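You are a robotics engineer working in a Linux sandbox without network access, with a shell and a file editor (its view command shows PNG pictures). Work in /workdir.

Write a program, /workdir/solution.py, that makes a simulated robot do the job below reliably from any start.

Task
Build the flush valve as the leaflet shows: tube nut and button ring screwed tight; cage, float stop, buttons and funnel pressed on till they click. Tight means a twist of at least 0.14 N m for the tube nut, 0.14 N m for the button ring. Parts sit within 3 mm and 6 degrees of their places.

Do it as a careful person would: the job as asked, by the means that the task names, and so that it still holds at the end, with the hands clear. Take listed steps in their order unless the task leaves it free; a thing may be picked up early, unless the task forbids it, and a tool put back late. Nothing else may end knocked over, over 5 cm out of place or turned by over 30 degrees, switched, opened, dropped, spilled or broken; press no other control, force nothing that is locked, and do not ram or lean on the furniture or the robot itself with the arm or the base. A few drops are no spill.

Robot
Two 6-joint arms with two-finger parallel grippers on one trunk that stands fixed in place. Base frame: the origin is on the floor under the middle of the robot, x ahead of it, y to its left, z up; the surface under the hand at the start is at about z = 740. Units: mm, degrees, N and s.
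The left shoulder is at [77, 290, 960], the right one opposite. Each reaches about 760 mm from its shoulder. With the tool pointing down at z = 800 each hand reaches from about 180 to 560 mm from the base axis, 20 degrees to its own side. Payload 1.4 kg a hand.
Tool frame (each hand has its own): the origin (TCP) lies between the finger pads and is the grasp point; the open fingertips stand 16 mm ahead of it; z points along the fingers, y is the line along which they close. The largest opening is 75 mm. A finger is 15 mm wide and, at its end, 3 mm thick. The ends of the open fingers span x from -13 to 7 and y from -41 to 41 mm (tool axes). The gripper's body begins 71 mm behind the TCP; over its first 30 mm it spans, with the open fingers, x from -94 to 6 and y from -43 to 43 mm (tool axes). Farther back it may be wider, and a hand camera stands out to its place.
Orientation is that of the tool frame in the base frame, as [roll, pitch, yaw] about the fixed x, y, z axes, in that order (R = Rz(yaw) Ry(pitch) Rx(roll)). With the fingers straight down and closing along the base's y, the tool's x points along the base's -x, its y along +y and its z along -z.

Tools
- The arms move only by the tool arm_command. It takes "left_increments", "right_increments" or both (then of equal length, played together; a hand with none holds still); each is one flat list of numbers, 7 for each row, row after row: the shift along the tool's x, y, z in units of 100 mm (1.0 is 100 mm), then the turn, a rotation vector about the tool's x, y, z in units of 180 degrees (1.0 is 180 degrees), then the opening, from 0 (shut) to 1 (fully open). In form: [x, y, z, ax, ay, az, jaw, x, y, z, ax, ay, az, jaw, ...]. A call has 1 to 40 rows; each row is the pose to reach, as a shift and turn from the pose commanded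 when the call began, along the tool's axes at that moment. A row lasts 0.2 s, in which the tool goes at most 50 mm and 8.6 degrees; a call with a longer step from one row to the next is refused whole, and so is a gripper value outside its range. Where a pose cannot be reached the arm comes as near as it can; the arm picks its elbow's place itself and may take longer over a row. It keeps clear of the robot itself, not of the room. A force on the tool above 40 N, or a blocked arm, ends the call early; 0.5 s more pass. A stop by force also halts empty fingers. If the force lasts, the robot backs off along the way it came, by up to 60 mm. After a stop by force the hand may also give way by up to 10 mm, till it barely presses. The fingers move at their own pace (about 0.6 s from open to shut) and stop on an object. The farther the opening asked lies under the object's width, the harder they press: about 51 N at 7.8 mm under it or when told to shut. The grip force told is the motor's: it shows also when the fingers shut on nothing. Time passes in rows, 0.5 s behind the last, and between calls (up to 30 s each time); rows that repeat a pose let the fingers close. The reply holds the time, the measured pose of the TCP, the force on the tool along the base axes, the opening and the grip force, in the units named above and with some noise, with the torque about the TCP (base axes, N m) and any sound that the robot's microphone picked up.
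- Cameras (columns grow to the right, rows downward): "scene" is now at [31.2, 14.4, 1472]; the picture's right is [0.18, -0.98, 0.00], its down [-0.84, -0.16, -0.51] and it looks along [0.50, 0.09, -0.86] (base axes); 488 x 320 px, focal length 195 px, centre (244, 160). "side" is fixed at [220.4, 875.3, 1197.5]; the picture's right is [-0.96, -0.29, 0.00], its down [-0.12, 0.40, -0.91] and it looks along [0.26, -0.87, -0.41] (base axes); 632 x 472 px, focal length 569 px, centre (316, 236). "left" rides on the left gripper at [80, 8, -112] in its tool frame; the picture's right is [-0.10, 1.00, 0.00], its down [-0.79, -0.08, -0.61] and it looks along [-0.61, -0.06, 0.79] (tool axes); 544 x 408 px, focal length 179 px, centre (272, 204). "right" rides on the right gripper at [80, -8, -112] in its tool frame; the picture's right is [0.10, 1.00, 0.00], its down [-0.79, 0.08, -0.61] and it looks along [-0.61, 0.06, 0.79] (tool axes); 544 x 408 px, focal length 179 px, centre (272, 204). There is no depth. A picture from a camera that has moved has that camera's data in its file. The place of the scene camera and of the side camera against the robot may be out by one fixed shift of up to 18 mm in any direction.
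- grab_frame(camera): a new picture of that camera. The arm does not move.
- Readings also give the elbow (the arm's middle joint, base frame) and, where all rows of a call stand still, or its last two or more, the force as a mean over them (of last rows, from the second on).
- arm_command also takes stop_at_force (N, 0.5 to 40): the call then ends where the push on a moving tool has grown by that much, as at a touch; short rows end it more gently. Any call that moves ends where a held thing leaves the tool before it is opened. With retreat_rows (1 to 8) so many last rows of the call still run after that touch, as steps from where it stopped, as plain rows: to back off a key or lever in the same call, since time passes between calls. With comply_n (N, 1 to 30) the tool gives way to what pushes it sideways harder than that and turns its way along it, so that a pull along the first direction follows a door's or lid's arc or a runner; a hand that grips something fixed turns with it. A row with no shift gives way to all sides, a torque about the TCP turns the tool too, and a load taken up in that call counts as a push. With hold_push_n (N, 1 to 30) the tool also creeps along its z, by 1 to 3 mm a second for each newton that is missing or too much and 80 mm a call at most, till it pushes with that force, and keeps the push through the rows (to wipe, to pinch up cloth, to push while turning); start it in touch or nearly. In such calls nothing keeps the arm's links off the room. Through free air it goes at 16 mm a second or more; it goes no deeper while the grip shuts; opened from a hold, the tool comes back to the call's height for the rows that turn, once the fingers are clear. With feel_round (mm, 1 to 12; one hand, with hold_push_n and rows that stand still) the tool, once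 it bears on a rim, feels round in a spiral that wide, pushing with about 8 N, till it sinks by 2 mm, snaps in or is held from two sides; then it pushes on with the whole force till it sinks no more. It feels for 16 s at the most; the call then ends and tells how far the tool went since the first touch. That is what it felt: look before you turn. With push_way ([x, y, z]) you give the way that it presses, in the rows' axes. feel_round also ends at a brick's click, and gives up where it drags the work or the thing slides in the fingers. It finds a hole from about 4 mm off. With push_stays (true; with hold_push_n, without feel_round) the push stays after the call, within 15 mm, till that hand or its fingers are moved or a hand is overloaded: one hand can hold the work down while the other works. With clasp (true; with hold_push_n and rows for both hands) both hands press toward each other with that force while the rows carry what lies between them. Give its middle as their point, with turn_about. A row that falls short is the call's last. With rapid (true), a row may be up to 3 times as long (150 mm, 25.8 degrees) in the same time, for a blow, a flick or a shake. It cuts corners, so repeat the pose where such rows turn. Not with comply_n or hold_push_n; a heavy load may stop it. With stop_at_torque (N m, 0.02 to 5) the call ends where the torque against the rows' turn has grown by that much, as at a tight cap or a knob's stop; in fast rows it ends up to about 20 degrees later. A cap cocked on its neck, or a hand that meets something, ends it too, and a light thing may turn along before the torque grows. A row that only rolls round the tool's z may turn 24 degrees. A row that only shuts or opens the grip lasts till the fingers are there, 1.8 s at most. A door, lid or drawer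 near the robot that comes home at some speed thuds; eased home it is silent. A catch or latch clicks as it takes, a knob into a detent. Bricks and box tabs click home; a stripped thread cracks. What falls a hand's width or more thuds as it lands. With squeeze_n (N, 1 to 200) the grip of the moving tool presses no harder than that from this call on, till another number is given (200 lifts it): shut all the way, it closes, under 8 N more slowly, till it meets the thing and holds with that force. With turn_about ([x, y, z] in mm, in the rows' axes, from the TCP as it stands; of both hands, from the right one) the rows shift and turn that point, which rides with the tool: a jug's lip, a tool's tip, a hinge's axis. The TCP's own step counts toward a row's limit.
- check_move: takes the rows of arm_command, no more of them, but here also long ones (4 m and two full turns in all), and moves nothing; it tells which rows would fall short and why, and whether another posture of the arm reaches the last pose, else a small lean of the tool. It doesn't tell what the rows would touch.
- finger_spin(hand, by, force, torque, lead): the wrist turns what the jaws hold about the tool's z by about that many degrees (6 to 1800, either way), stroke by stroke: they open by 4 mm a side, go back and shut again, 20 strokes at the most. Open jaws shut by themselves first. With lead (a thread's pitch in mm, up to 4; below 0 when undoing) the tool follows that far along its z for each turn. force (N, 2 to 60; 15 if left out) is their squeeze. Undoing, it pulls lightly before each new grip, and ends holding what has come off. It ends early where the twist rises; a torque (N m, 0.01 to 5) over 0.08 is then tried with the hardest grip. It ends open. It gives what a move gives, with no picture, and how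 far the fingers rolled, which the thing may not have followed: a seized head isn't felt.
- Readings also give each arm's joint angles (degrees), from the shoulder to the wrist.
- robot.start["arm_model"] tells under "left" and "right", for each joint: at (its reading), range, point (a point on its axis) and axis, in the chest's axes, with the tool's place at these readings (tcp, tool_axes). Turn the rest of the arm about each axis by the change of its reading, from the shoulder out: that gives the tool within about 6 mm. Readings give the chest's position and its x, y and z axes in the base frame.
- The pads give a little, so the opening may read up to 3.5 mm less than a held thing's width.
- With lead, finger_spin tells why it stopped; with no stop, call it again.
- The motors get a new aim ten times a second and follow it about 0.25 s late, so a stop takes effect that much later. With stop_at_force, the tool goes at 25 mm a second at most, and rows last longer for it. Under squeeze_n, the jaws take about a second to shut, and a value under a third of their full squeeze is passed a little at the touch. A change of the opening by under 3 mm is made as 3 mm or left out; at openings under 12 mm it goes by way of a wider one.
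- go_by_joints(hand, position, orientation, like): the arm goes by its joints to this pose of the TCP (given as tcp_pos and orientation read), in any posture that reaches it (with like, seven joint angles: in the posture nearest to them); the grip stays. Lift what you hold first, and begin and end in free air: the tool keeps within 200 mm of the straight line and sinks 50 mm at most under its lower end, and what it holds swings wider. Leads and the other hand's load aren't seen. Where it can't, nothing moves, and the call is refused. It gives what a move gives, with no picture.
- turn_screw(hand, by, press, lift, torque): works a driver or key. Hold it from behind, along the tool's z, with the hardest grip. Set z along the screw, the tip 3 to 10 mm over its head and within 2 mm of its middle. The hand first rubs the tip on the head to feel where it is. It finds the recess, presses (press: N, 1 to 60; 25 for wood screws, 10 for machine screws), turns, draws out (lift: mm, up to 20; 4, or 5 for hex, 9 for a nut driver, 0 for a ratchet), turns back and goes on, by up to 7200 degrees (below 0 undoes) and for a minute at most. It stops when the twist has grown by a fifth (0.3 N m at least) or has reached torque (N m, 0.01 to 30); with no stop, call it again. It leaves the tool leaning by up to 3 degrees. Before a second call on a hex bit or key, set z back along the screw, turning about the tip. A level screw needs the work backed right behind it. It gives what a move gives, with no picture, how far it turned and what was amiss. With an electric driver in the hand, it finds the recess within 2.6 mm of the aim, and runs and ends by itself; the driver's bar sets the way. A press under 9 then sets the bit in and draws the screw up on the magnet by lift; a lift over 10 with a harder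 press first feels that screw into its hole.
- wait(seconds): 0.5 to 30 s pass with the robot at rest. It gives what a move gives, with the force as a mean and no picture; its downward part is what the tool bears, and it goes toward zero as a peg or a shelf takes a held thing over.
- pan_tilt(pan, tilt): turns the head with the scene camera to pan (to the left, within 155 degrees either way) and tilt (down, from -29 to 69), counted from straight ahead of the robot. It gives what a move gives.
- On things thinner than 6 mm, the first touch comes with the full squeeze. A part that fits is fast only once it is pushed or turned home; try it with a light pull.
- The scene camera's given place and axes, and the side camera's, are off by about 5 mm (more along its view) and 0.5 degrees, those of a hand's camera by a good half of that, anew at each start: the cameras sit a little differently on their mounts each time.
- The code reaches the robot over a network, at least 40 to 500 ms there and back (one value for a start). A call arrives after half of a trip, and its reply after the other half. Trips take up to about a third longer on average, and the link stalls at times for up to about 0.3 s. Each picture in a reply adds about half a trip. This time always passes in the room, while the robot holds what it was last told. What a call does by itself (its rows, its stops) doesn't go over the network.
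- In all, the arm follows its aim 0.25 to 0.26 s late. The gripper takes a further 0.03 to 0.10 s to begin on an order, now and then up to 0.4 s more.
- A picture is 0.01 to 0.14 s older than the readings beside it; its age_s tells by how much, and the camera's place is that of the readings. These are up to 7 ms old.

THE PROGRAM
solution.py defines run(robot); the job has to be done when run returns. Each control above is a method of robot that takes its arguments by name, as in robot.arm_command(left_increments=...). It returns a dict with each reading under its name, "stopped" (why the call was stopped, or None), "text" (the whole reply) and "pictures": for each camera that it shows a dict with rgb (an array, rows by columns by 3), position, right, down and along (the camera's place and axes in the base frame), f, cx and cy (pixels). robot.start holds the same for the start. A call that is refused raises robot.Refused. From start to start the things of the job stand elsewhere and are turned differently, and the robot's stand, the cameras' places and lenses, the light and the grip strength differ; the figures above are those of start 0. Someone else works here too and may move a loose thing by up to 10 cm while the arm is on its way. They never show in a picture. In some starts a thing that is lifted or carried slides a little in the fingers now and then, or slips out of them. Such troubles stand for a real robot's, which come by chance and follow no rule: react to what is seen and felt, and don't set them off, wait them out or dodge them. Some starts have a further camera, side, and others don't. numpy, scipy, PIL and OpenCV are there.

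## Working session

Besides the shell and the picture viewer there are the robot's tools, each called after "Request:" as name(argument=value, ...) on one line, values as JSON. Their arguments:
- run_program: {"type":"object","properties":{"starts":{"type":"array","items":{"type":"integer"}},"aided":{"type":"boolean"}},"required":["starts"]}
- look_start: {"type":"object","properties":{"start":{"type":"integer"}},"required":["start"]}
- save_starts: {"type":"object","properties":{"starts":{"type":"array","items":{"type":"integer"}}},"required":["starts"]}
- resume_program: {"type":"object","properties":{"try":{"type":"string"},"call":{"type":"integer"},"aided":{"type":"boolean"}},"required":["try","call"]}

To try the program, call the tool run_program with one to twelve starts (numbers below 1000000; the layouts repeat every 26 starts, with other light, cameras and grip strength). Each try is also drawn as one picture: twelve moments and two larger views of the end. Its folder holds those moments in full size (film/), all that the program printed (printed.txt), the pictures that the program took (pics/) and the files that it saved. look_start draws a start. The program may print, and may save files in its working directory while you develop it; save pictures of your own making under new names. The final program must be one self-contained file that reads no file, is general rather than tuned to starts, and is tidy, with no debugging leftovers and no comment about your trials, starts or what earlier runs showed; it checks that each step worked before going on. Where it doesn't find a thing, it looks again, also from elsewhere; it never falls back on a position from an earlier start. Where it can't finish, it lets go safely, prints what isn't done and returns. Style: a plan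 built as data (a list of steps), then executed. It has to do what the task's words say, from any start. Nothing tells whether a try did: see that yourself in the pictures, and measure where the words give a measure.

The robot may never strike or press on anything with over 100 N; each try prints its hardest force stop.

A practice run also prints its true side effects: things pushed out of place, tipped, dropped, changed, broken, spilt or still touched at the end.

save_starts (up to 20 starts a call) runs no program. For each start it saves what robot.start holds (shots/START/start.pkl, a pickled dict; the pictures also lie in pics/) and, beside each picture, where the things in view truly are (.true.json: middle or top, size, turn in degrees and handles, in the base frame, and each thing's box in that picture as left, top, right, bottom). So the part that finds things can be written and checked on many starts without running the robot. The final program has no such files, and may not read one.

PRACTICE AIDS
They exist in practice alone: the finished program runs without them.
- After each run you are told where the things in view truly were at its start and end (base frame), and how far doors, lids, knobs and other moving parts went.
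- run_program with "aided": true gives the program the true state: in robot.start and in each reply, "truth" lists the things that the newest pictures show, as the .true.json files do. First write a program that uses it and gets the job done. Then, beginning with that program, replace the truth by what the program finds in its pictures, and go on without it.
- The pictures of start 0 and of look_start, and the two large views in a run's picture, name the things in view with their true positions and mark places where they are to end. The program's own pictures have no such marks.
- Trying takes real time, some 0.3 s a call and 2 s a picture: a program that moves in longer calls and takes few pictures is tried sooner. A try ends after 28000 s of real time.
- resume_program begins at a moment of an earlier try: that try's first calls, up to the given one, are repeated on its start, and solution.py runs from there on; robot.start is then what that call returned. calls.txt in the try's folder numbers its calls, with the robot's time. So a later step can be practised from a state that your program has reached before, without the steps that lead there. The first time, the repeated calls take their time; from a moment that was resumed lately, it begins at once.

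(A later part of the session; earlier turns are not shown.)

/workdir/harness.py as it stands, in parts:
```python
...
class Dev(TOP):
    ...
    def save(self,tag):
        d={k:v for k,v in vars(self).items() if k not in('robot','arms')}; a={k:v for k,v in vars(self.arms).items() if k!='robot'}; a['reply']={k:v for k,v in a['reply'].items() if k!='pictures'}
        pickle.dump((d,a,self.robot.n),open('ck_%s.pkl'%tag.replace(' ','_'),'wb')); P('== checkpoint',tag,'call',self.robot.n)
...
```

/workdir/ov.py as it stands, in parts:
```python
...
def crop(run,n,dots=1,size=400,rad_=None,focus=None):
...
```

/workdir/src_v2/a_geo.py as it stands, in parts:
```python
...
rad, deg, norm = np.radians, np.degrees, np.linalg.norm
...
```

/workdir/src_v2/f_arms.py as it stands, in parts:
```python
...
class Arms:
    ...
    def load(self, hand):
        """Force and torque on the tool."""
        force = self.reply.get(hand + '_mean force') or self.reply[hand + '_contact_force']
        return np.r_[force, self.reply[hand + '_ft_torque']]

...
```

Request:
run_program(starts=[132,133,134,135,136,137,138])

```text
start 132: the program ran to its end; ended at 1964 s after 1373 calls; force stops 0; side effects: none; picture: runs/044_start132/film.png
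truly, at the start (base frame, mm): valve foot middle [501.0, 58.0, 790.0], turned 161.0 degrees; valve seal middle [329.0, 111.0, 747.0], turned 176.0 degrees; valve piston middle [504.0, 245.0, 774.0], turned 106.0 degrees; ring float middle [606.0, -109.0, 755.0], turned 48.0 degrees; overflow tube middle [543.0, -123.0, 807.0], turned -74.0 degrees; side float middle [376.0, 245.0, 754.0], turned 76.0 degrees; valve cover middle [343.0, -351.0, 755.0], turned -148.0 degrees; tube nut middle [522.0, -46.0, 747.0], turned 155.0 degrees; valve cage middle [335.0, 493.0, 768.0], turned -157.0 degrees; float stop middle [353.0, 186.0, 748.0], turned 99.0 degrees; button ring middle [500.0, -395.0, 747.0], turned 57.0 degrees; large flush button middle [496.0, -106.0, 749.0], turned -70.0 degrees; small flush button middle [320.0, -51.0, 747.0], turned -19.0 degrees; overflow funnel middle [538.0, -195.0, 753.0], turned 26.0 degrees
truly, at the end (base frame, mm): valve foot middle [335.0, -64.0, 790.0], turned -94.0 degrees; valve seal middle [336.0, -54.0, 763.0], turned -138.0 degrees; valve piston middle [336.0, -55.0, 804.0], turned 44.0 degrees; ring float middle [337.0, -55.0, 789.0], turned 79.0 degrees; overflow tube middle [331.0, -118.0, 823.0], turned -8.0 degrees; side float middle [340.0, -5.0, 804.0], turned 73.0 degrees; valve cover middle [334.0, -81.0, 864.0], turned -94.0 degrees; tube nut middle [331.0, -119.0, 772.0], turned -54.0 degrees; valve cage middle [336.0, -55.0, 806.0], turned 108.0 degrees; float stop middle [339.0, -5.0, 837.0], turned -141.0 degrees; button ring middle [336.0, -55.0, 870.0], turned 148.0 degrees; large flush button middle [337.0, -45.0, 880.0], turned 36.0 degrees; small flush button middle [335.0, -67.0, 880.0], turned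 -156.0 degrees; overflow funnel middle [331.0, -119.0, 891.0], turned 82.0 degrees
The nut is tight at 0.48 N m.
The cage has clicked.
The float stop has clicked.
The button ring is tight at 0.38 N m.
Trouble: the small button does not go on
The small button has clicked.
The large button has clicked.
The funnel has clicked.
The valve is built.

start 133: the program ran to its end; ended at 1924 s after 1509 calls; force stops 0; side effects: none; picture: runs/044_start133/film.png
truly, at the start (base frame, mm): valve foot middle [502.0, -67.0, 790.0], turned 93.0 degrees; valve seal middle [384.0, -82.0, 747.0], turned 175.0 degrees; valve piston middle [369.0, 361.0, 774.0], turned -18.0 degrees; ring float middle [424.0, 111.0, 755.0], turned 176.0 degrees; overflow tube middle [648.0, -126.0, 807.0], turned -84.0 degrees; side float middle [403.0, 50.0, 754.0], turned -101.0 degrees; valve cover middle [484.0, -453.0, 755.0], turned 52.0 degrees; tube nut middle [633.0, 3.0, 747.0], turned -98.0 degrees; valve cage middle [549.0, 126.0, 768.0], turned -170.0 degrees; float stop middle [721.0, 278.0, 748.0], turned -64.0 degrees; button ring middle [394.0, -179.0, 747.0], turned 67.0 degrees; large flush button middle [675.0, -274.0, 749.0], turned -42.0 degrees; small flush button middle [404.0, 5.0, 747.0], turned 26.0 degrees; overflow funnel middle [503.0, -242.0, 753.0], turned -29.0 degrees
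truly, at the end (base frame, mm): valve foot middle [360.0, -123.0, 790.0], turned -108.0 degrees; valve seal middle [363.0, -114.0, 763.0], turned 24.0 degrees; valve piston middle [362.0, -114.0, 804.0], turned -158.0 degrees; ring float middle [363.0, -114.0, 789.0], turned -177.0 degrees; overflow tube middle [344.0, -176.0, 823.0], turned -12.0 degrees; side float middle [379.0, -67.0, 804.0], turned 21.0 degrees; valve cover middle [354.0, -140.0, 864.0], turned -107.0 degrees; tube nut middle [343.0, -175.0, 772.0], turned -101.0 degrees; valve cage middle [363.0, -114.0, 806.0], turned -140.0 degrees; float stop middle [378.0, -67.0, 837.0], turned -171.0 degrees; button ring middle [362.0, -115.0, 870.0], turned 31.0 degrees; large flush button middle [365.0, -105.0, 880.0], turned 41.0 degrees; small flush button middle [359.0, -126.0, 880.0], turned 97.0 degrees; overflow funnel middle [343.0, -175.0, 891.0], turned -25.0 degrees
The nut is tight at 0.46 N m.
The cage has clicked.
The float stop has clicked.
The button ring is tight at 0.31 N m.
Trouble: the small button does not go on
The small button has clicked.
The large button has clicked.
The funnel has clicked.
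The valve is built.

start 134: the program ran to its end; ended at 1567 s after 1210 calls; force stops 0; side effects: none; picture: runs/044_start134/film.png
truly, at the start (base frame, mm): valve foot middle [483.0, 337.0, 790.0], turned -88.0 degrees; valve seal middle [261.0, 14.0, 747.0], turned -24.0 degrees; valve piston middle [353.0, 227.0, 774.0], turned 78.0 degrees; ring float middle [468.0, 13.0, 755.0], turned -15.0 degrees; overflow tube middle [466.0, -152.0, 807.0], turned -57.0 degrees; side float middle [620.0, 308.0, 754.0], turned 163.0 degrees; valve cover middle [341.0, -97.0, 755.0], turned -166.0 degrees; tube nut middle [336.0, -363.0, 747.0], turned 164.0 degrees; valve cage middle [350.0, 321.0, 768.0], turned -107.0 degrees; float stop middle [465.0, 81.0, 748.0], turned 170.0 degrees; button ring middle [462.0, -227.0, 747.0], turned 32.0 degrees; large flush button middle [529.0, -103.0, 749.0], turned -143.0 degrees; small flush button middle [511.0, -294.0, 747.0], turned 48.0 degrees; overflow funnel middle [371.0, -252.0, 753.0], turned 130.0 degrees
truly, at the end (base frame, mm): valve foot middle [318.0, 61.0, 790.0], turned 83.0 degrees; valve seal middle [317.0, 53.0, 763.0], turned 6.0 degrees; valve piston middle [317.0, 53.0, 804.0], turned -30.0 degrees; ring float middle [318.0, 53.0, 789.0], turned -75.0 degrees; overflow tube middle [325.0, 116.0, 823.0], turned -76.0 degrees; side float middle [312.0, 2.0, 804.0], turned 40.0 degrees; valve cover middle [320.0, 79.0, 864.0], turned 84.0 degrees; tube nut middle [324.0, 116.0, 772.0], turned 50.0 degrees; valve cage middle [317.0, 52.0, 806.0], turned -51.0 degrees; float stop middle [311.0, 3.0, 837.0], turned 88.0 degrees; button ring middle [317.0, 52.0, 870.0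], turned 109.0 degrees; large flush button middle [316.0, 42.0, 880.0], turned -50.0 degrees; small flush button middle [319.0, 64.0, 880.0], turned -46.0 degrees; overflow funnel middle [324.0, 116.0, 891.0], turned -22.0 degrees
The nut is tight at 0.44 N m.
The cage has clicked.
Trouble: the left hand does not get round the side float
The float stop has clicked.
The button ring is tight at 0.38 N m.
The small button has clicked.
The large button has clicked.
Trouble: the right hand falls short on its way
The funnel has clicked.
The valve is built.

start 135: the program ran to its end; ended at 1559 s after 1186 calls; force stops 0; side effects: none; picture: runs/044_start135/film.png
truly, at the start (base frame, mm): valve foot middle [539.0, 80.0, 790.0], turned 89.0 degrees; valve seal middle [393.0, 286.0, 747.0], turned 127.0 degrees; valve piston middle [550.0, 372.0, 774.0], turned 162.0 degrees; ring float middle [400.0, 378.0, 755.0], turned 42.0 degrees; overflow tube middle [691.0, -9.0, 807.0], turned -56.0 degrees; side float middle [437.0, 472.0, 754.0], turned 163.0 degrees; valve cover middle [675.0, -260.0, 755.0], turned -179.0 degrees; tube nut middle [552.0, -142.0, 747.0], turned 62.0 degrees; valve cage middle [635.0, 289.0, 768.0], turned -173.0 degrees; float stop middle [365.0, 108.0, 748.0], turned -26.0 degrees; button ring middle [432.0, 41.0, 747.0], turned -7.0 degrees; large flush button middle [619.0, -145.0, 749.0], turned 69.0 degrees; small flush button middle [510.0, -43.0, 747.0], turned 152.0 degrees; overflow funnel middle [547.0, -238.0, 753.0], turned 130.0 degrees
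truly, at the end (base frame, mm): valve foot middle [383.0, -123.0, 790.0], turned -96.0 degrees; valve seal middle [384.0, -114.0, 763.0], turned 47.0 degrees; valve piston middle [383.0, -115.0, 804.0], turned 110.0 degrees; ring float middle [383.0, -115.0, 789.0], turned -82.0 degrees; overflow tube middle [377.0, -178.0, 823.0], turned -29.0 degrees; side float middle [389.0, -65.0, 804.0], turned -95.0 degrees; valve cover middle [381.0, -141.0, 864.0], turned -95.0 degrees; tube nut middle [377.0, -178.0, 772.0], turned -149.0 degrees; valve cage middle [384.0, -114.0, 806.0], turned -64.0 degrees; float stop middle [390.0, -65.0, 837.0], turned 126.0 degrees; button ring middle [384.0, -114.0, 870.0], turned -76.0 degrees; large flush button middle [385.0, -105.0, 880.0], turned 134.0 degrees; small flush button middle [383.0, -126.0, 880.0], turned 125.0 degrees; overflow funnel middle [377.0, -178.0, 891.0], turned 115.0 degrees
Trouble: the tube sits too high
The nut is tight at 0.52 N m.
The cage has clicked.
The float stop has clicked.
The button ring is tight at 0.37 N m.
The small button has clicked.
The large button has clicked.
The funnel has clicked.
The valve is built.

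start 136: the program ran to its end; ended at 1480 s after 1106 calls; force stops 0; side effects: none; picture: runs/044_start136/film.png
truly, at the start (base frame, mm): valve foot middle [359.0, 18.0, 790.0], turned -31.0 degrees; valve seal middle [486.0, 271.0, 747.0], turned -179.0 degrees; valve piston middle [625.0, 271.0, 774.0], turned 47.0 degrees; ring float middle [501.0, 101.0, 755.0], turned -141.0 degrees; overflow tube middle [447.0, -160.0, 807.0], turned -124.0 degrees; side float middle [417.0, 171.0, 754.0], turned 34.0 degrees; valve cover middle [307.0, -405.0, 755.0], turned -78.0 degrees; tube nut middle [412.0, -108.0, 747.0], turned 64.0 degrees; valve cage middle [638.0, 130.0, 768.0], turned 35.0 degrees; float stop middle [568.0, 214.0, 748.0], turned 12.0 degrees; button ring middle [264.0, -127.0, 747.0], turned -57.0 degrees; large flush button middle [337.0, 161.0, 749.0], turned -155.0 degrees; small flush button middle [322.0, -179.0, 747.0], turned 149.0 degrees; overflow funnel middle [531.0, 27.0, 753.0], turned 148.0 degrees
truly, at the end (base frame, mm): valve foot middle [334.0, 39.0, 790.0], turned 81.0 degrees; valve seal middle [333.0, 30.0, 763.0], turned 127.0 degrees; valve piston middle [332.0, 30.0, 804.0], turned 11.0 degrees; ring float middle [332.0, 30.0, 789.0], turned 119.0 degrees; overflow tube middle [343.0, 93.0, 823.0], turned -90.0 degrees; side float middle [324.0, -20.0, 804.0], turned -76.0 degrees; valve cover middle [337.0, 55.0, 864.0], turned 82.0 degrees; tube nut middle [343.0, 93.0, 772.0], turned 75.0 degrees; valve cage middle [332.0, 30.0, 806.0], turned 160.0 degrees; float stop middle [324.0, -20.0, 837.0], turned 24.0 degrees; button ring middle [333.0, 29.0, 870.0], turned 2.0 degrees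; large flush button middle [332.0, 19.0, 880.0], turned 174.0 degrees; small flush button middle [335.0, 41.0, 880.0], turned -41.0 degrees; overflow funnel middle [343.0, 93.0, 891.0], turned -59.0 degrees
The nut is tight at 0.43 N m.
The cage has clicked.
The float stop has clicked.
The button ring is tight at 0.36 N m.
The small button has clicked.
The large button has clicked.
The funnel has clicked.
The valve is built.

start 137: the program ran to its end; ended at 1610 s after 1235 calls; force stops 0; side effects: none; picture: runs/044_start137/film.png
truly, at the start (base frame, mm): valve foot middle [547.0, 212.0, 790.0], turned -87.0 degrees; valve seal middle [368.0, 428.0, 747.0], turned 46.0 degrees; valve piston middle [472.0, -50.0, 774.0], turned 109.0 degrees; ring float middle [266.0, 347.0, 755.0], turned -66.0 degrees; overflow tube middle [564.0, -81.0, 807.0], turned -106.0 degrees; side float middle [386.0, -30.0, 754.0], turned -110.0 degrees; valve cover middle [403.0, -309.0, 755.0], turned 43.0 degrees; tube nut middle [318.0, 103.0, 747.0], turned 63.0 degrees; valve cage middle [422.0, 245.0, 768.0], turned 56.0 degrees; float stop middle [470.0, 107.0, 748.0], turned -67.0 degrees; button ring middle [285.0, -293.0, 747.0], turned 39.0 degrees; large flush button middle [364.0, 30.0, 749.0], turned 32.0 degrees; small flush button middle [299.0, -80.0, 747.0], turned 171.0 degrees; overflow funnel middle [391.0, -128.0, 753.0], turned -86.0 degrees; leaflet middle [717.0, 126.0, 873.0], turned -88.0 degrees
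truly, at the end (base frame, mm): valve foot middle [292.0, 39.0, 790.0], turned 80.0 degrees; valve seal middle [291.0, 30.0, 763.0], turned 111.0 degrees; valve piston middle [291.0, 30.0, 804.0], turned 127.0 degrees; ring float middle [291.0, 30.0, 789.0], turned 125.0 degrees; overflow tube middle [302.0, 94.0, 823.0], turned -147.0 degrees; side float middle [281.0, -19.0, 804.0], turned -78.0 degrees; valve cover middle [295.0, 56.0, 864.0], turned 81.0 degrees; tube nut middle [302.0, 94.0, 772.0], turned 97.0 degrees; valve cage middle [291.0, 31.0, 806.0], turned -58.0 degrees; float stop middle [282.0, -19.0, 837.0], turned 156.0 degrees; button ring middle [291.0, 30.0, 870.0], turned 35.0 degrees; large flush button middle [290.0, 20.0, 880.0], turned 2.0 degrees; small flush button middle [293.0, 42.0, 880.0], turned -56.0 degrees; overflow funnel middle [302.0, 94.0, 891.0], turned -12.0 degrees
The nut is tight at 0.40 N m.
The cage has clicked.
The float stop has clicked.
The button ring is tight at 0.33 N m.
The small button has clicked.
The large button has clicked.
The funnel has clicked.
The valve is built.

start 138: the program ran to its end; ended at 1708 s after 1217 calls; force stops 0; side effects: none; picture: runs/044_start138/film.png
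truly, at the start (base frame, mm): valve foot middle [511.0, -83.0, 790.0], turned -55.0 degrees; valve seal middle [297.0, 179.0, 747.0], turned -11.0 degrees; valve piston middle [309.0, 275.0, 774.0], turned 41.0 degrees; ring float middle [406.0, 173.0, 755.0], turned 25.0 degrees; overflow tube middle [410.0, -210.0, 807.0], turned -105.0 degrees; side float middle [381.0, 309.0, 754.0], turned -72.0 degrees; valve cover middle [313.0, -92.0, 755.0], turned 154.0 degrees; tube nut middle [522.0, -224.0, 747.0], turned -92.0 degrees; valve cage middle [643.0, 192.0, 768.0], turned 101.0 degrees; float stop middle [477.0, 34.0, 748.0], turned -34.0 degrees; button ring middle [289.0, -300.0, 747.0], turned 131.0 degrees; large flush button middle [263.0, -181.0, 749.0], turned 58.0 degrees; small flush button middle [570.0, -431.0, 747.0], turned 36.0 degrees; overflow funnel middle [531.0, -338.0, 753.0], turned 156.0 degrees; leaflet middle [742.0, -158.0, 873.0], turned -78.0 degrees
truly, at the end (base frame, mm): valve foot middle [294.0, 62.0, 790.0], turned 82.0 degrees; valve seal middle [293.0, 53.0, 763.0], turned 6.0 degrees; valve piston middle [293.0, 53.0, 804.0], turned -89.0 degrees; ring float middle [293.0, 53.0, 789.0], turned 49.0 degrees; overflow tube middle [302.0, 116.0, 823.0], turned -10.0 degrees; side float middle [286.0, 4.0, 804.0], turned 130.0 degrees; valve cover middle [296.0, 79.0, 864.0], turned 81.0 degrees; tube nut middle [302.0, 116.0, 772.0], turned -44.0 degrees; valve cage middle [293.0, 53.0, 806.0], turned -174.0 degrees; float stop middle [286.0, 3.0, 837.0], turned -81.0 degrees; button ring middle [292.0, 53.0, 870.0], turned 122.0 degrees; large flush button middle [291.0, 43.0, 880.0], turned 25.0 degrees; small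 flush button middle [294.0, 65.0, 880.0], turned -54.0 degrees; overflow funnel middle [302.0, 116.0, 891.0], turned -116.0 degrees
Trouble: the nut is not where it was
The nut is tight at 0.44 N m.
The cage has clicked.
The float stop has clicked.
The button ring is tight at 0.41 N m.
The small button has clicked.
The large button has clicked.
The funnel has clicked.
The valve is built.
```

```bash
cd /workdir; cat > t63.py <<'EOF'
"""t63.py RUN t0 t1: centre crops round the valve top, both hands"""
import sys,glob,json,os,numpy as np
from PIL import Image,ImageDraw
run,t0,t1=sys.argv[1],float(sys.argv[2]),float(sys.argv[3]); P=np.array(eval(sys.argv[4]),float); step=int(sys.argv[5])
C={int(l.split()[0]):(float(l.split()[1]),l.split()[3]) for l in open('runs/%s/calls.txt'%run)}
A=sorted((int(os.path.basename(f).split('_')[0]),f) for f in glob.glob('runs/%s/pics/*.png'%run) if not os.path.basename(f).startswith('000'))
F={g:f for g,(_,f) in zip([n for n in C if C[n][1]=='grab_frame'],A)}
out=[]
for n in sorted(F):
    if not t0<=C[n][0]<=t1 or (n+1 in F and F[n+1][-8:]==F[n][-8:]): continue
    j=json.load(open(F[n][:-3]+'json')); d=P-j['position']; X=np.array([j['right'],j['down'],j['along']])@d
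    if X[2]<30 or np.linalg.norm(d)>330 or (len(sys.argv)>6 and sys.argv[6] not in F[n]): continue
    u,v=X[:2]/X[2]*j['f']+[j['cx'],j['cy']]; r=45*j['f']/X[2]
    m=Image.open(F[n]).crop((int(u-r),int(v-r),int(u+r),int(v+r))).rotate(180).resize((190,190),Image.BICUBIC); ImageDraw.Draw(m).text((2,2),'%.0fs %s'%(C[n][0],F[n][-8:-4]),fill='yellow'); out.append(m)
out=out[::step][:28]; W=Image.new('RGB',(190*7,190*((len(out)+6)//7)))
for i,m in enumerate(out): W.paste(m,(190*(i%7),190*(i//7)))
W.save('v/a.png'); print(len(out))
EOF
python3 t63.py 044_start133 1480 1800 '[359,-126,885]' 3 left
```

```text
17
```

View /workdir/v/a.png

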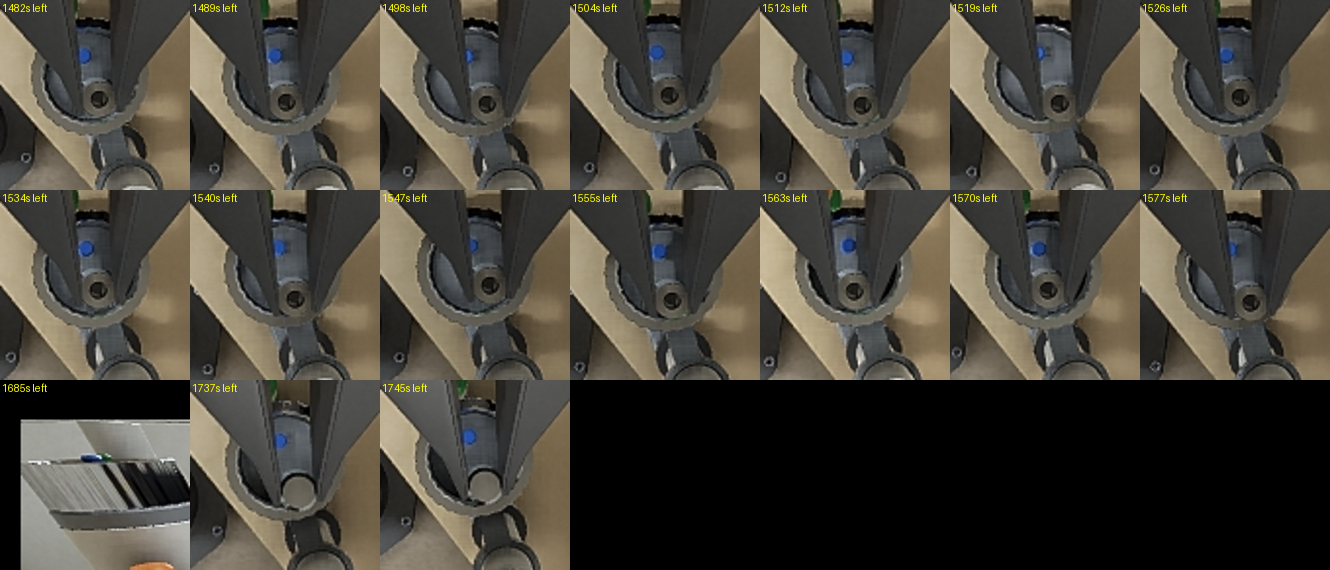

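```bash
cd /workdir && cmp solution.py sol_v2.py && cmp solution.py core.py && echo same && wc solution.py && ls && df -h . | tail -1 && free -g
```

```text
same
  2695  16697 136262 solution.py
__pycache__
b_new.txt
b_old.txt
bench.py
build.py
bv.py
core.py
dv.py
e1.py
ed.py
exp_all.py
exp_drop.py
exp_full.py
exp_grip.py
exp_probe.py
exp_resume.py
exp_screw.py
exp_seal.py
exp_small.py
exp_survey.py
fake.py
fit.pkl
fit.py
fit2.py
fk.sh
harness.py
kin_test.py
lg.sh
lg2.sh
log.txt
mont.py
ov.py
pics
pm.py
probe.pkl
rp.py
rp2.py
runs
same.py
shots
sol_v1.py
sol_v2.py
solution.py
src
src_bak10
src_bak11
src_bak12
src_bak13
src_bak14
src_bak8
src_bak9
src_v2
start0
t1.py
t10.py
t11.py
t12.py
t13.py
t14.py
t15.py
t16.py
t17.py
t18.py
t19.py
t2.py
t20.py
t21.py
t22.py
t23.py
t24.py
t25.py
t26.py
t27.py
t28.py
t29.py
t3.py
t30.py
t31.py
t32.py
t33.py
t34.py
t35.py
t36.py
t37.py
t38.py
t39.py
t4.py
t40.py
t41.py
t42.py
t43.py
t44.py
t45.py
t46.py
t47.py
t48.py
t49.py
t5.py
t50.py
t51.py
t52.py
t53.out
t53.py
t54.py
t55.py
t56.sh
t57.py
t58.py
t59.py
t6.py
t60.py
t61.py
t62.py
t63.py
t7.py
t8.py
t9.py
tab.py
tfake.py
tr.py
v
v1.py
v2.py
xerr.py
xerr2.py
xfing.py
xfit.py
xlib.py
xmod.py
xvis.py
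/dev/vda        252G   44G   38G  54% /
               total        used        free      shared  buff/cache   available
Mem:               3           0           3           0           0           3
Swap:              0           0           0
```

Request:
run_program(starts=[139,140,141,142,143,144,145])

```text
start 139: the program ran to its end; ended at 1491 s after 1170 calls; force stops 0; side effects: none; picture: runs/045_start139/film.png
truly, at the start (base frame, mm): valve foot middle [302.0, -160.0, 790.0], turned -92.0 degrees; valve seal middle [654.0, 64.0, 747.0], turned -20.0 degrees; valve piston middle [533.0, -2.0, 774.0], turned -149.0 degrees; ring float middle [305.0, 152.0, 755.0], turned -64.0 degrees; overflow tube middle [558.0, -352.0, 807.0], turned -120.0 degrees; side float middle [394.0, 35.0, 754.0], turned 113.0 degrees; valve cover middle [370.0, -441.0, 755.0], turned -31.0 degrees; tube nut middle [381.0, -202.0, 747.0], turned 170.0 degrees; valve cage middle [477.0, 206.0, 768.0], turned -177.0 degrees; float stop middle [467.0, 118.0, 748.0], turned -36.0 degrees; button ring middle [507.0, -267.0, 747.0], turned -29.0 degrees; large flush button middle [572.0, -493.0, 749.0], turned -153.0 degrees; small flush button middle [628.0, -184.0, 747.0], turned -118.0 degrees; overflow funnel middle [452.0, -141.0, 753.0], turned 61.0 degrees
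truly, at the end (base frame, mm): valve foot middle [336.0, -53.0, 790.0], turned -100.0 degrees; valve seal middle [338.0, -44.0, 763.0], turned -147.0 degrees; valve piston middle [338.0, -44.0, 804.0], turned -122.0 degrees; ring float middle [338.0, -44.0, 789.0], turned -133.0 degrees; overflow tube middle [327.0, -107.0, 823.0], turned -150.0 degrees; side float middle [346.0, 5.0, 804.0], turned 169.0 degrees; valve cover middle [333.0, -70.0, 864.0], turned -101.0 degrees; tube nut middle [326.0, -107.0, 772.0], turned 179.0 degrees; valve cage middle [338.0, -44.0, 806.0], turned -18.0 degrees; float stop middle [347.0, 5.0, 837.0], turned -41.0 degrees; button ring middle [338.0, -44.0, 870.0], turned 136.0 degrees; large flush button middle [340.0, -34.0, 880.0], turned -49.0 degrees; small flush button middle [336.0, -56.0, 880.0], turned 51.0 degrees; overflow funnel middle [326.0, -107.0, 891.0], turned 44.0 degrees
The nut is tight at 0.62 N m.
The cage has clicked.
The float stop has clicked.
The button ring is tight at 0.44 N m.
The small button has clicked.
The large button has clicked.
The funnel has clicked.
The valve is built.

start 140: the program ran to its end; ended at 1777 s after 1420 calls; force stops 0; side effects: none; picture: runs/045_start140/film.png
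truly, at the start (base frame, mm): valve foot middle [388.0, 193.0, 790.0], turned -85.0 degrees; valve seal middle [385.0, 448.0, 747.0], turned 137.0 degrees; valve piston middle [441.0, -111.0, 774.0], turned 55.0 degrees; ring float middle [526.0, -8.0, 755.0], turned -82.0 degrees; overflow tube middle [654.0, -149.0, 807.0], turned -66.0 degrees; side float middle [526.0, 373.0, 754.0], turned -76.0 degrees; valve cover middle [660.0, -282.0, 755.0], turned -15.0 degrees; tube nut middle [627.0, 52.0, 747.0], turned -134.0 degrees; valve cage middle [507.0, 141.0, 768.0], turned 108.0 degrees; float stop middle [583.0, 399.0, 748.0], turned -51.0 degrees; button ring middle [458.0, -455.0, 747.0], turned -111.0 degrees; large flush button middle [442.0, -251.0, 749.0], turned 65.0 degrees; small flush button middle [343.0, -209.0, 747.0], turned -106.0 degrees; overflow funnel middle [444.0, -364.0, 753.0], turned 115.0 degrees
truly, at the end (base frame, mm): valve foot middle [376.0, 104.0, 790.0], turned 82.0 degrees; valve seal middle [374.0, 95.0, 763.0], turned 12.0 degrees; valve piston middle [375.0, 95.0, 804.0], turned 136.0 degrees; ring float middle [374.0, 95.0, 789.0], turned -128.0 degrees; overflow tube middle [383.0, 158.0, 823.0], turned -72.0 degrees; side float middle [367.0, 45.0, 804.0], turned -109.0 degrees; valve cover middle [378.0, 121.0, 864.0], turned 82.0 degrees; tube nut middle [383.0, 158.0, 772.0], turned 43.0 degrees; valve cage middle [374.0, 95.0, 806.0], turned 43.0 degrees; float stop middle [368.0, 45.0, 837.0], turned -91.0 degrees; button ring middle [374.0, 95.0, 870.0], turned 12.0 degrees; large flush button middle [373.0, 85.0, 880.0], turned 38.0 degrees; small flush button middle [376.0, 106.0, 880.0], turned -125.0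 degrees; overflow funnel middle [383.0, 158.0, 891.0], turned 177.0 degrees
The nut is tight at 0.48 N m.
The cage has clicked.
The float stop has clicked.
The button ring is tight at 0.37 N m.
The small button has clicked.
The large button has clicked.
Trouble: the funnel does not go on
The funnel has clicked.
The valve is built.

start 141: the program ran to its end; ended at 1763 s after 1186 calls; force stops 0; side effects: none; picture: runs/045_start141/film.png
truly, at the start (base frame, mm): valve foot middle [483.0, 98.0, 790.0], turned -61.0 degrees; valve seal middle [441.0, 230.0, 747.0], turned -165.0 degrees; valve piston middle [335.0, 334.0, 774.0], turned -110.0 degrees; ring float middle [362.0, 147.0, 755.0], turned -112.0 degrees; overflow tube middle [416.0, -125.0, 807.0], turned -56.0 degrees; side float middle [472.0, -75.0, 754.0], turned 96.0 degrees; valve cover middle [380.0, -240.0, 755.0], turned 3.0 degrees; tube nut middle [532.0, -139.0, 747.0], turned 163.0 degrees; valve cage middle [464.0, 340.0, 768.0], turned -30.0 degrees; float stop middle [382.0, 412.0, 748.0], turned 102.0 degrees; button ring middle [286.0, -320.0, 747.0], turned 6.0 degrees; large flush button middle [322.0, 26.0, 749.0], turned 77.0 degrees; small flush button middle [542.0, -337.0, 747.0], turned -118.0 degrees; overflow funnel middle [603.0, -291.0, 753.0], turned 114.0 degrees; leaflet middle [717.0, 145.0, 873.0], turned -97.0 degrees
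truly, at the end (base frame, mm): valve foot middle [329.0, 57.0, 790.0], turned 81.0 degrees; valve seal middle [328.0, 48.0, 763.0], turned -55.0 degrees; valve piston middle [328.0, 48.0, 804.0], turned 57.0 degrees; ring float middle [328.0, 48.0, 789.0], turned 110.0 degrees; overflow tube middle [337.0, 111.0, 823.0], turned -97.0 degrees; side float middle [320.0, -1.0, 804.0], turned -96.0 degrees; valve cover middle [332.0, 74.0, 864.0], turned 80.0 degrees; tube nut middle [338.0, 111.0, 772.0], turned 45.0 degrees; valve cage middle [328.0, 48.0, 806.0], turned 170.0 degrees; float stop middle [320.0, -1.0, 837.0], turned -1.0 degrees; button ring middle [327.0, 48.0, 870.0], turned -6.0 degrees; large flush button middle [325.0, 38.0, 880.0], turned 81.0 degrees; small flush button middle [329.0, 60.0, 880.0], turned -61.0 degrees; overflow funnel middle [338.0, 111.0, 891.0], turned 165.0 degrees
The nut is tight at 0.46 N m.
The cage has clicked.
Trouble: the float stop is not where it was
The float stop has clicked.
The button ring is tight at 0.40 N m.
The small button has clicked.
The large button has clicked.
The funnel has clicked.
The valve is built.

start 142: the program ran to its end; ended at 1485 s after 1045 calls; force stops 0; side effects: none; picture: runs/045_start142/film.png
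truly, at the start (base frame, mm): valve foot middle [459.0, 155.0, 790.0], turned -165.0 degrees; valve seal middle [306.0, 421.0, 747.0], turned 73.0 degrees; valve piston middle [343.0, 610.0, 774.0], turned -119.0 degrees; ring float middle [554.0, 428.0, 755.0], turned -134.0 degrees; overflow tube middle [513.0, 6.0, 807.0], turned -85.0 degrees; side float middle [270.0, 314.0, 754.0], turned -16.0 degrees; valve cover middle [390.0, -184.0, 755.0], turned -99.0 degrees; tube nut middle [327.0, 85.0, 747.0], turned -41.0 degrees; valve cage middle [283.0, 233.0, 768.0], turned 93.0 degrees; float stop middle [413.0, 405.0, 748.0], turned 144.0 degrees; button ring middle [421.0, -53.0, 747.0], turned -62.0 degrees; large flush button middle [604.0, 299.0, 749.0], turned -98.0 degrees; small flush button middle [315.0, 26.0, 747.0], turned -102.0 degrees; overflow funnel middle [298.0, -57.0, 753.0], turned -39.0 degrees; leaflet middle [744.0, 243.0, 873.0], turned -90.0 degrees
truly, at the end (base frame, mm): valve foot middle [289.0, -56.0, 790.0], turned -106.0 degrees; valve seal middle [291.0, -47.0, 763.0], turned -49.0 degrees; valve piston middle [291.0, -47.0, 804.0], turned 115.0 degrees; ring float middle [291.0, -48.0, 789.0], turned 95.0 degrees; overflow tube middle [274.0, -109.0, 823.0], turned -173.0 degrees; side float middle [306.0, 1.0, 804.0], turned -23.0 degrees; valve cover middle [284.0, -73.0, 864.0], turned -105.0 degrees; tube nut middle [273.0, -108.0, 772.0], turned -85.0 degrees; valve cage middle [291.0, -47.0, 806.0], turned 82.0 degrees; float stop middle [305.0, 1.0, 837.0], turned -117.0 degrees; button ring middle [291.0, -47.0, 870.0], turned 56.0 degrees; large flush button middle [293.0, -37.0, 880.0], turned 79.0 degrees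; small flush button middle [288.0, -59.0, 880.0], turned -36.0 degrees; overflow funnel middle [273.0, -108.0, 891.0], turned -125.0 degrees
The nut is tight at 0.55 N m.
The cage has clicked.
The float stop has clicked.
The button ring is tight at 0.39 N m.
The small button has clicked.
The large button has clicked.
The funnel has clicked.
The valve is built.

start 143: the program ran to its end; ended at 1486 s after 1094 calls; force stops 0; side effects: none; picture: runs/045_start143/film.png
truly, at the start (base frame, mm): valve foot middle [416.0, 215.0, 790.0], turned 128.0 degrees; valve seal middle [589.0, 424.0, 747.0], turned 5.0 degrees; valve piston middle [300.0, 350.0, 774.0], turned -87.0 degrees; ring float middle [616.0, 297.0, 755.0], turned -115.0 degrees; overflow tube middle [626.0, -19.0, 807.0], turned -94.0 degrees; side float middle [562.0, 141.0, 754.0], turned 114.0 degrees; valve cover middle [564.0, -252.0, 755.0], turned -150.0 degrees; tube nut middle [334.0, -153.0, 747.0], turned -163.0 degrees; valve cage middle [422.0, 408.0, 768.0], turned -44.0 degrees; float stop middle [553.0, 221.0, 748.0], turned -119.0 degrees; button ring middle [557.0, 6.0, 747.0], turned -11.0 degrees; large flush button middle [618.0, 184.0, 749.0], turned 145.0 degrees; small flush button middle [399.0, -42.0, 747.0], turned -49.0 degrees; overflow funnel middle [417.0, -135.0, 753.0], turned 159.0 degrees
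truly, at the end (base frame, mm): valve foot middle [337.0, 85.0, 790.0], turned 85.0 degrees; valve seal middle [337.0, 76.0, 763.0], turned -122.0 degrees; valve piston middle [336.0, 76.0, 804.0], turned -156.0 degrees; ring float middle [337.0, 75.0, 789.0], turned 169.0 degrees; overflow tube middle [342.0, 140.0, 823.0], turned -5.0 degrees; side float middle [332.0, 26.0, 804.0], turned 118.0 degrees; valve cover middle [339.0, 102.0, 864.0], turned 86.0 degrees; tube nut middle [342.0, 140.0, 772.0], turned 76.0 degrees; valve cage middle [337.0, 76.0, 806.0], turned 107.0 degrees; float stop middle [332.0, 26.0, 837.0], turned -91.0 degrees; button ring middle [337.0, 76.0, 870.0], turned 21.0 degrees; large flush button middle [336.0, 66.0, 880.0], turned 81.0 degrees; small flush button middle [338.0, 87.0, 880.0], turned -47.0 degrees; overflow funnel middle [342.0, 140.0, 891.0], turned 46.0 degrees
The nut is tight at 0.48 N m.
The cage has clicked.
The float stop has clicked.
The button ring is tight at 0.42 N m.
The small button has clicked.
The large button has clicked.
The funnel has clicked.
The valve is built.

start 144: the program ran to its end; ended at 2176 s after 1473 calls; force stops 0; side effects: none; picture: runs/045_start144/film.png
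truly, at the start (base frame, mm): valve foot middle [517.0, 126.0, 790.0], turned 83.0 degrees; valve seal middle [488.0, 259.0, 747.0], turned 100.0 degrees; valve piston middle [569.0, 263.0, 774.0], turned 168.0 degrees; ring float middle [456.0, 400.0, 755.0], turned -151.0 degrees; overflow tube middle [552.0, -198.0, 807.0], turned -117.0 degrees; side float middle [699.0, 133.0, 754.0], turned -78.0 degrees; valve cover middle [573.0, -319.0, 755.0], turned 100.0 degrees; tube nut middle [452.0, -83.0, 747.0], turned 47.0 degrees; valve cage middle [668.0, 282.0, 768.0], turned -104.0 degrees; float stop middle [685.0, 77.0, 748.0], turned -128.0 degrees; button ring middle [465.0, -184.0, 747.0], turned -123.0 degrees; large flush button middle [618.0, 59.0, 749.0], turned 125.0 degrees; small flush button middle [451.0, -248.0, 747.0], turned -162.0 degrees; overflow funnel middle [709.0, -250.0, 753.0], turned -51.0 degrees
truly, at the end (base frame, mm): valve foot middle [434.0, 97.0, 790.0], turned 81.0 degrees; valve seal middle [433.0, 87.0, 763.0], turned 107.0 degrees; valve piston middle [432.0, 88.0, 804.0], turned 67.0 degrees; ring float middle [433.0, 88.0, 789.0], turned 6.0 degrees; overflow tube middle [442.0, 151.0, 823.0], turned -130.0 degrees; side float middle [425.0, 39.0, 804.0], turned -145.0 degrees; valve cover middle [437.0, 114.0, 864.0], turned 81.0 degrees; tube nut middle [442.0, 151.0, 772.0], turned -81.0 degrees; valve cage middle [433.0, 88.0, 806.0], turned -108.0 degrees; float stop middle [425.0, 38.0, 837.0], turned -69.0 degrees; button ring middle [433.0, 88.0, 870.0], turned -56.0 degrees; large flush button middle [431.0, 78.0, 880.0], turned 70.0 degrees; small flush button middle [435.0, 100.0, 880.0], turned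 -146.0 degrees; overflow funnel middle [442.0, 151.0, 891.0], turned -53.0 degrees
The nut is tight at 0.52 N m.
Trouble: the ring float is not where it was
The cage has clicked.
The float stop has clicked.
The button ring is tight at 0.42 N m.
The small button has clicked.
The large button has clicked.
The funnel has clicked.
The valve is built.

start 145: the program ran to its end; ended at 1895 s after 1211 calls; force stops 0; side effects: none; picture: runs/045_start145/film.png
truly, at the start (base frame, mm): valve foot middle [503.0, 100.0, 790.0], turned 160.0 degrees; valve seal middle [306.0, 3.0, 747.0], turned -142.0 degrees; valve piston middle [359.0, 404.0, 774.0], turned -166.0 degrees; ring float middle [346.0, 204.0, 755.0], turned -148.0 degrees; overflow tube middle [528.0, -228.0, 807.0], turned -89.0 degrees; side float middle [366.0, 79.0, 754.0], turned 128.0 degrees; valve cover middle [554.0, -360.0, 755.0], turned 115.0 degrees; tube nut middle [373.0, -269.0, 747.0], turned -113.0 degrees; valve cage middle [465.0, 258.0, 768.0], turned 53.0 degrees; float stop middle [518.0, 352.0, 748.0], turned 133.0 degrees; button ring middle [414.0, -91.0, 747.0], turned 86.0 degrees; large flush button middle [421.0, -18.0, 749.0], turned 64.0 degrees; small flush button middle [362.0, -186.0, 747.0], turned 43.0 degrees; overflow funnel middle [344.0, -403.0, 753.0], turned 117.0 degrees
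truly, at the end (base frame, mm): valve foot middle [330.0, 63.0, 790.0], turned 72.0 degrees; valve seal middle [327.0, 55.0, 763.0], turned 24.0 degrees; valve piston middle [328.0, 55.0, 804.0], turned 25.0 degrees; ring float middle [329.0, 54.0, 789.0], turned 85.0 degrees; overflow tube middle [347.0, 115.0, 823.0], turned -41.0 degrees; side float middle [312.0, 8.0, 804.0], turned 77.0 degrees; valve cover middle [336.0, 79.0, 864.0], turned 73.0 degrees; tube nut middle [348.0, 115.0, 772.0], turned 95.0 degrees; valve cage middle [327.0, 54.0, 806.0], turned -35.0 degrees; float stop middle [312.0, 7.0, 837.0], turned -14.0 degrees; button ring middle [328.0, 54.0, 870.0], turned 2.0 degrees; large flush button middle [325.0, 44.0, 880.0], turned 45.0 degrees; small flush button middle [331.0, 65.0, 880.0], turned -95.0 degrees; overflow funnel middle [348.0, 115.0, 891.0], turned 121.0 degrees
The nut is tight at 0.43 N m.
The cage has clicked.
The float stop has clicked.
The button ring is tight at 0.37 N m.
The small button has clicked.
The large button has clicked.
Trouble: the funnel has not clicked
The funnel has clicked.
The valve is built.
```

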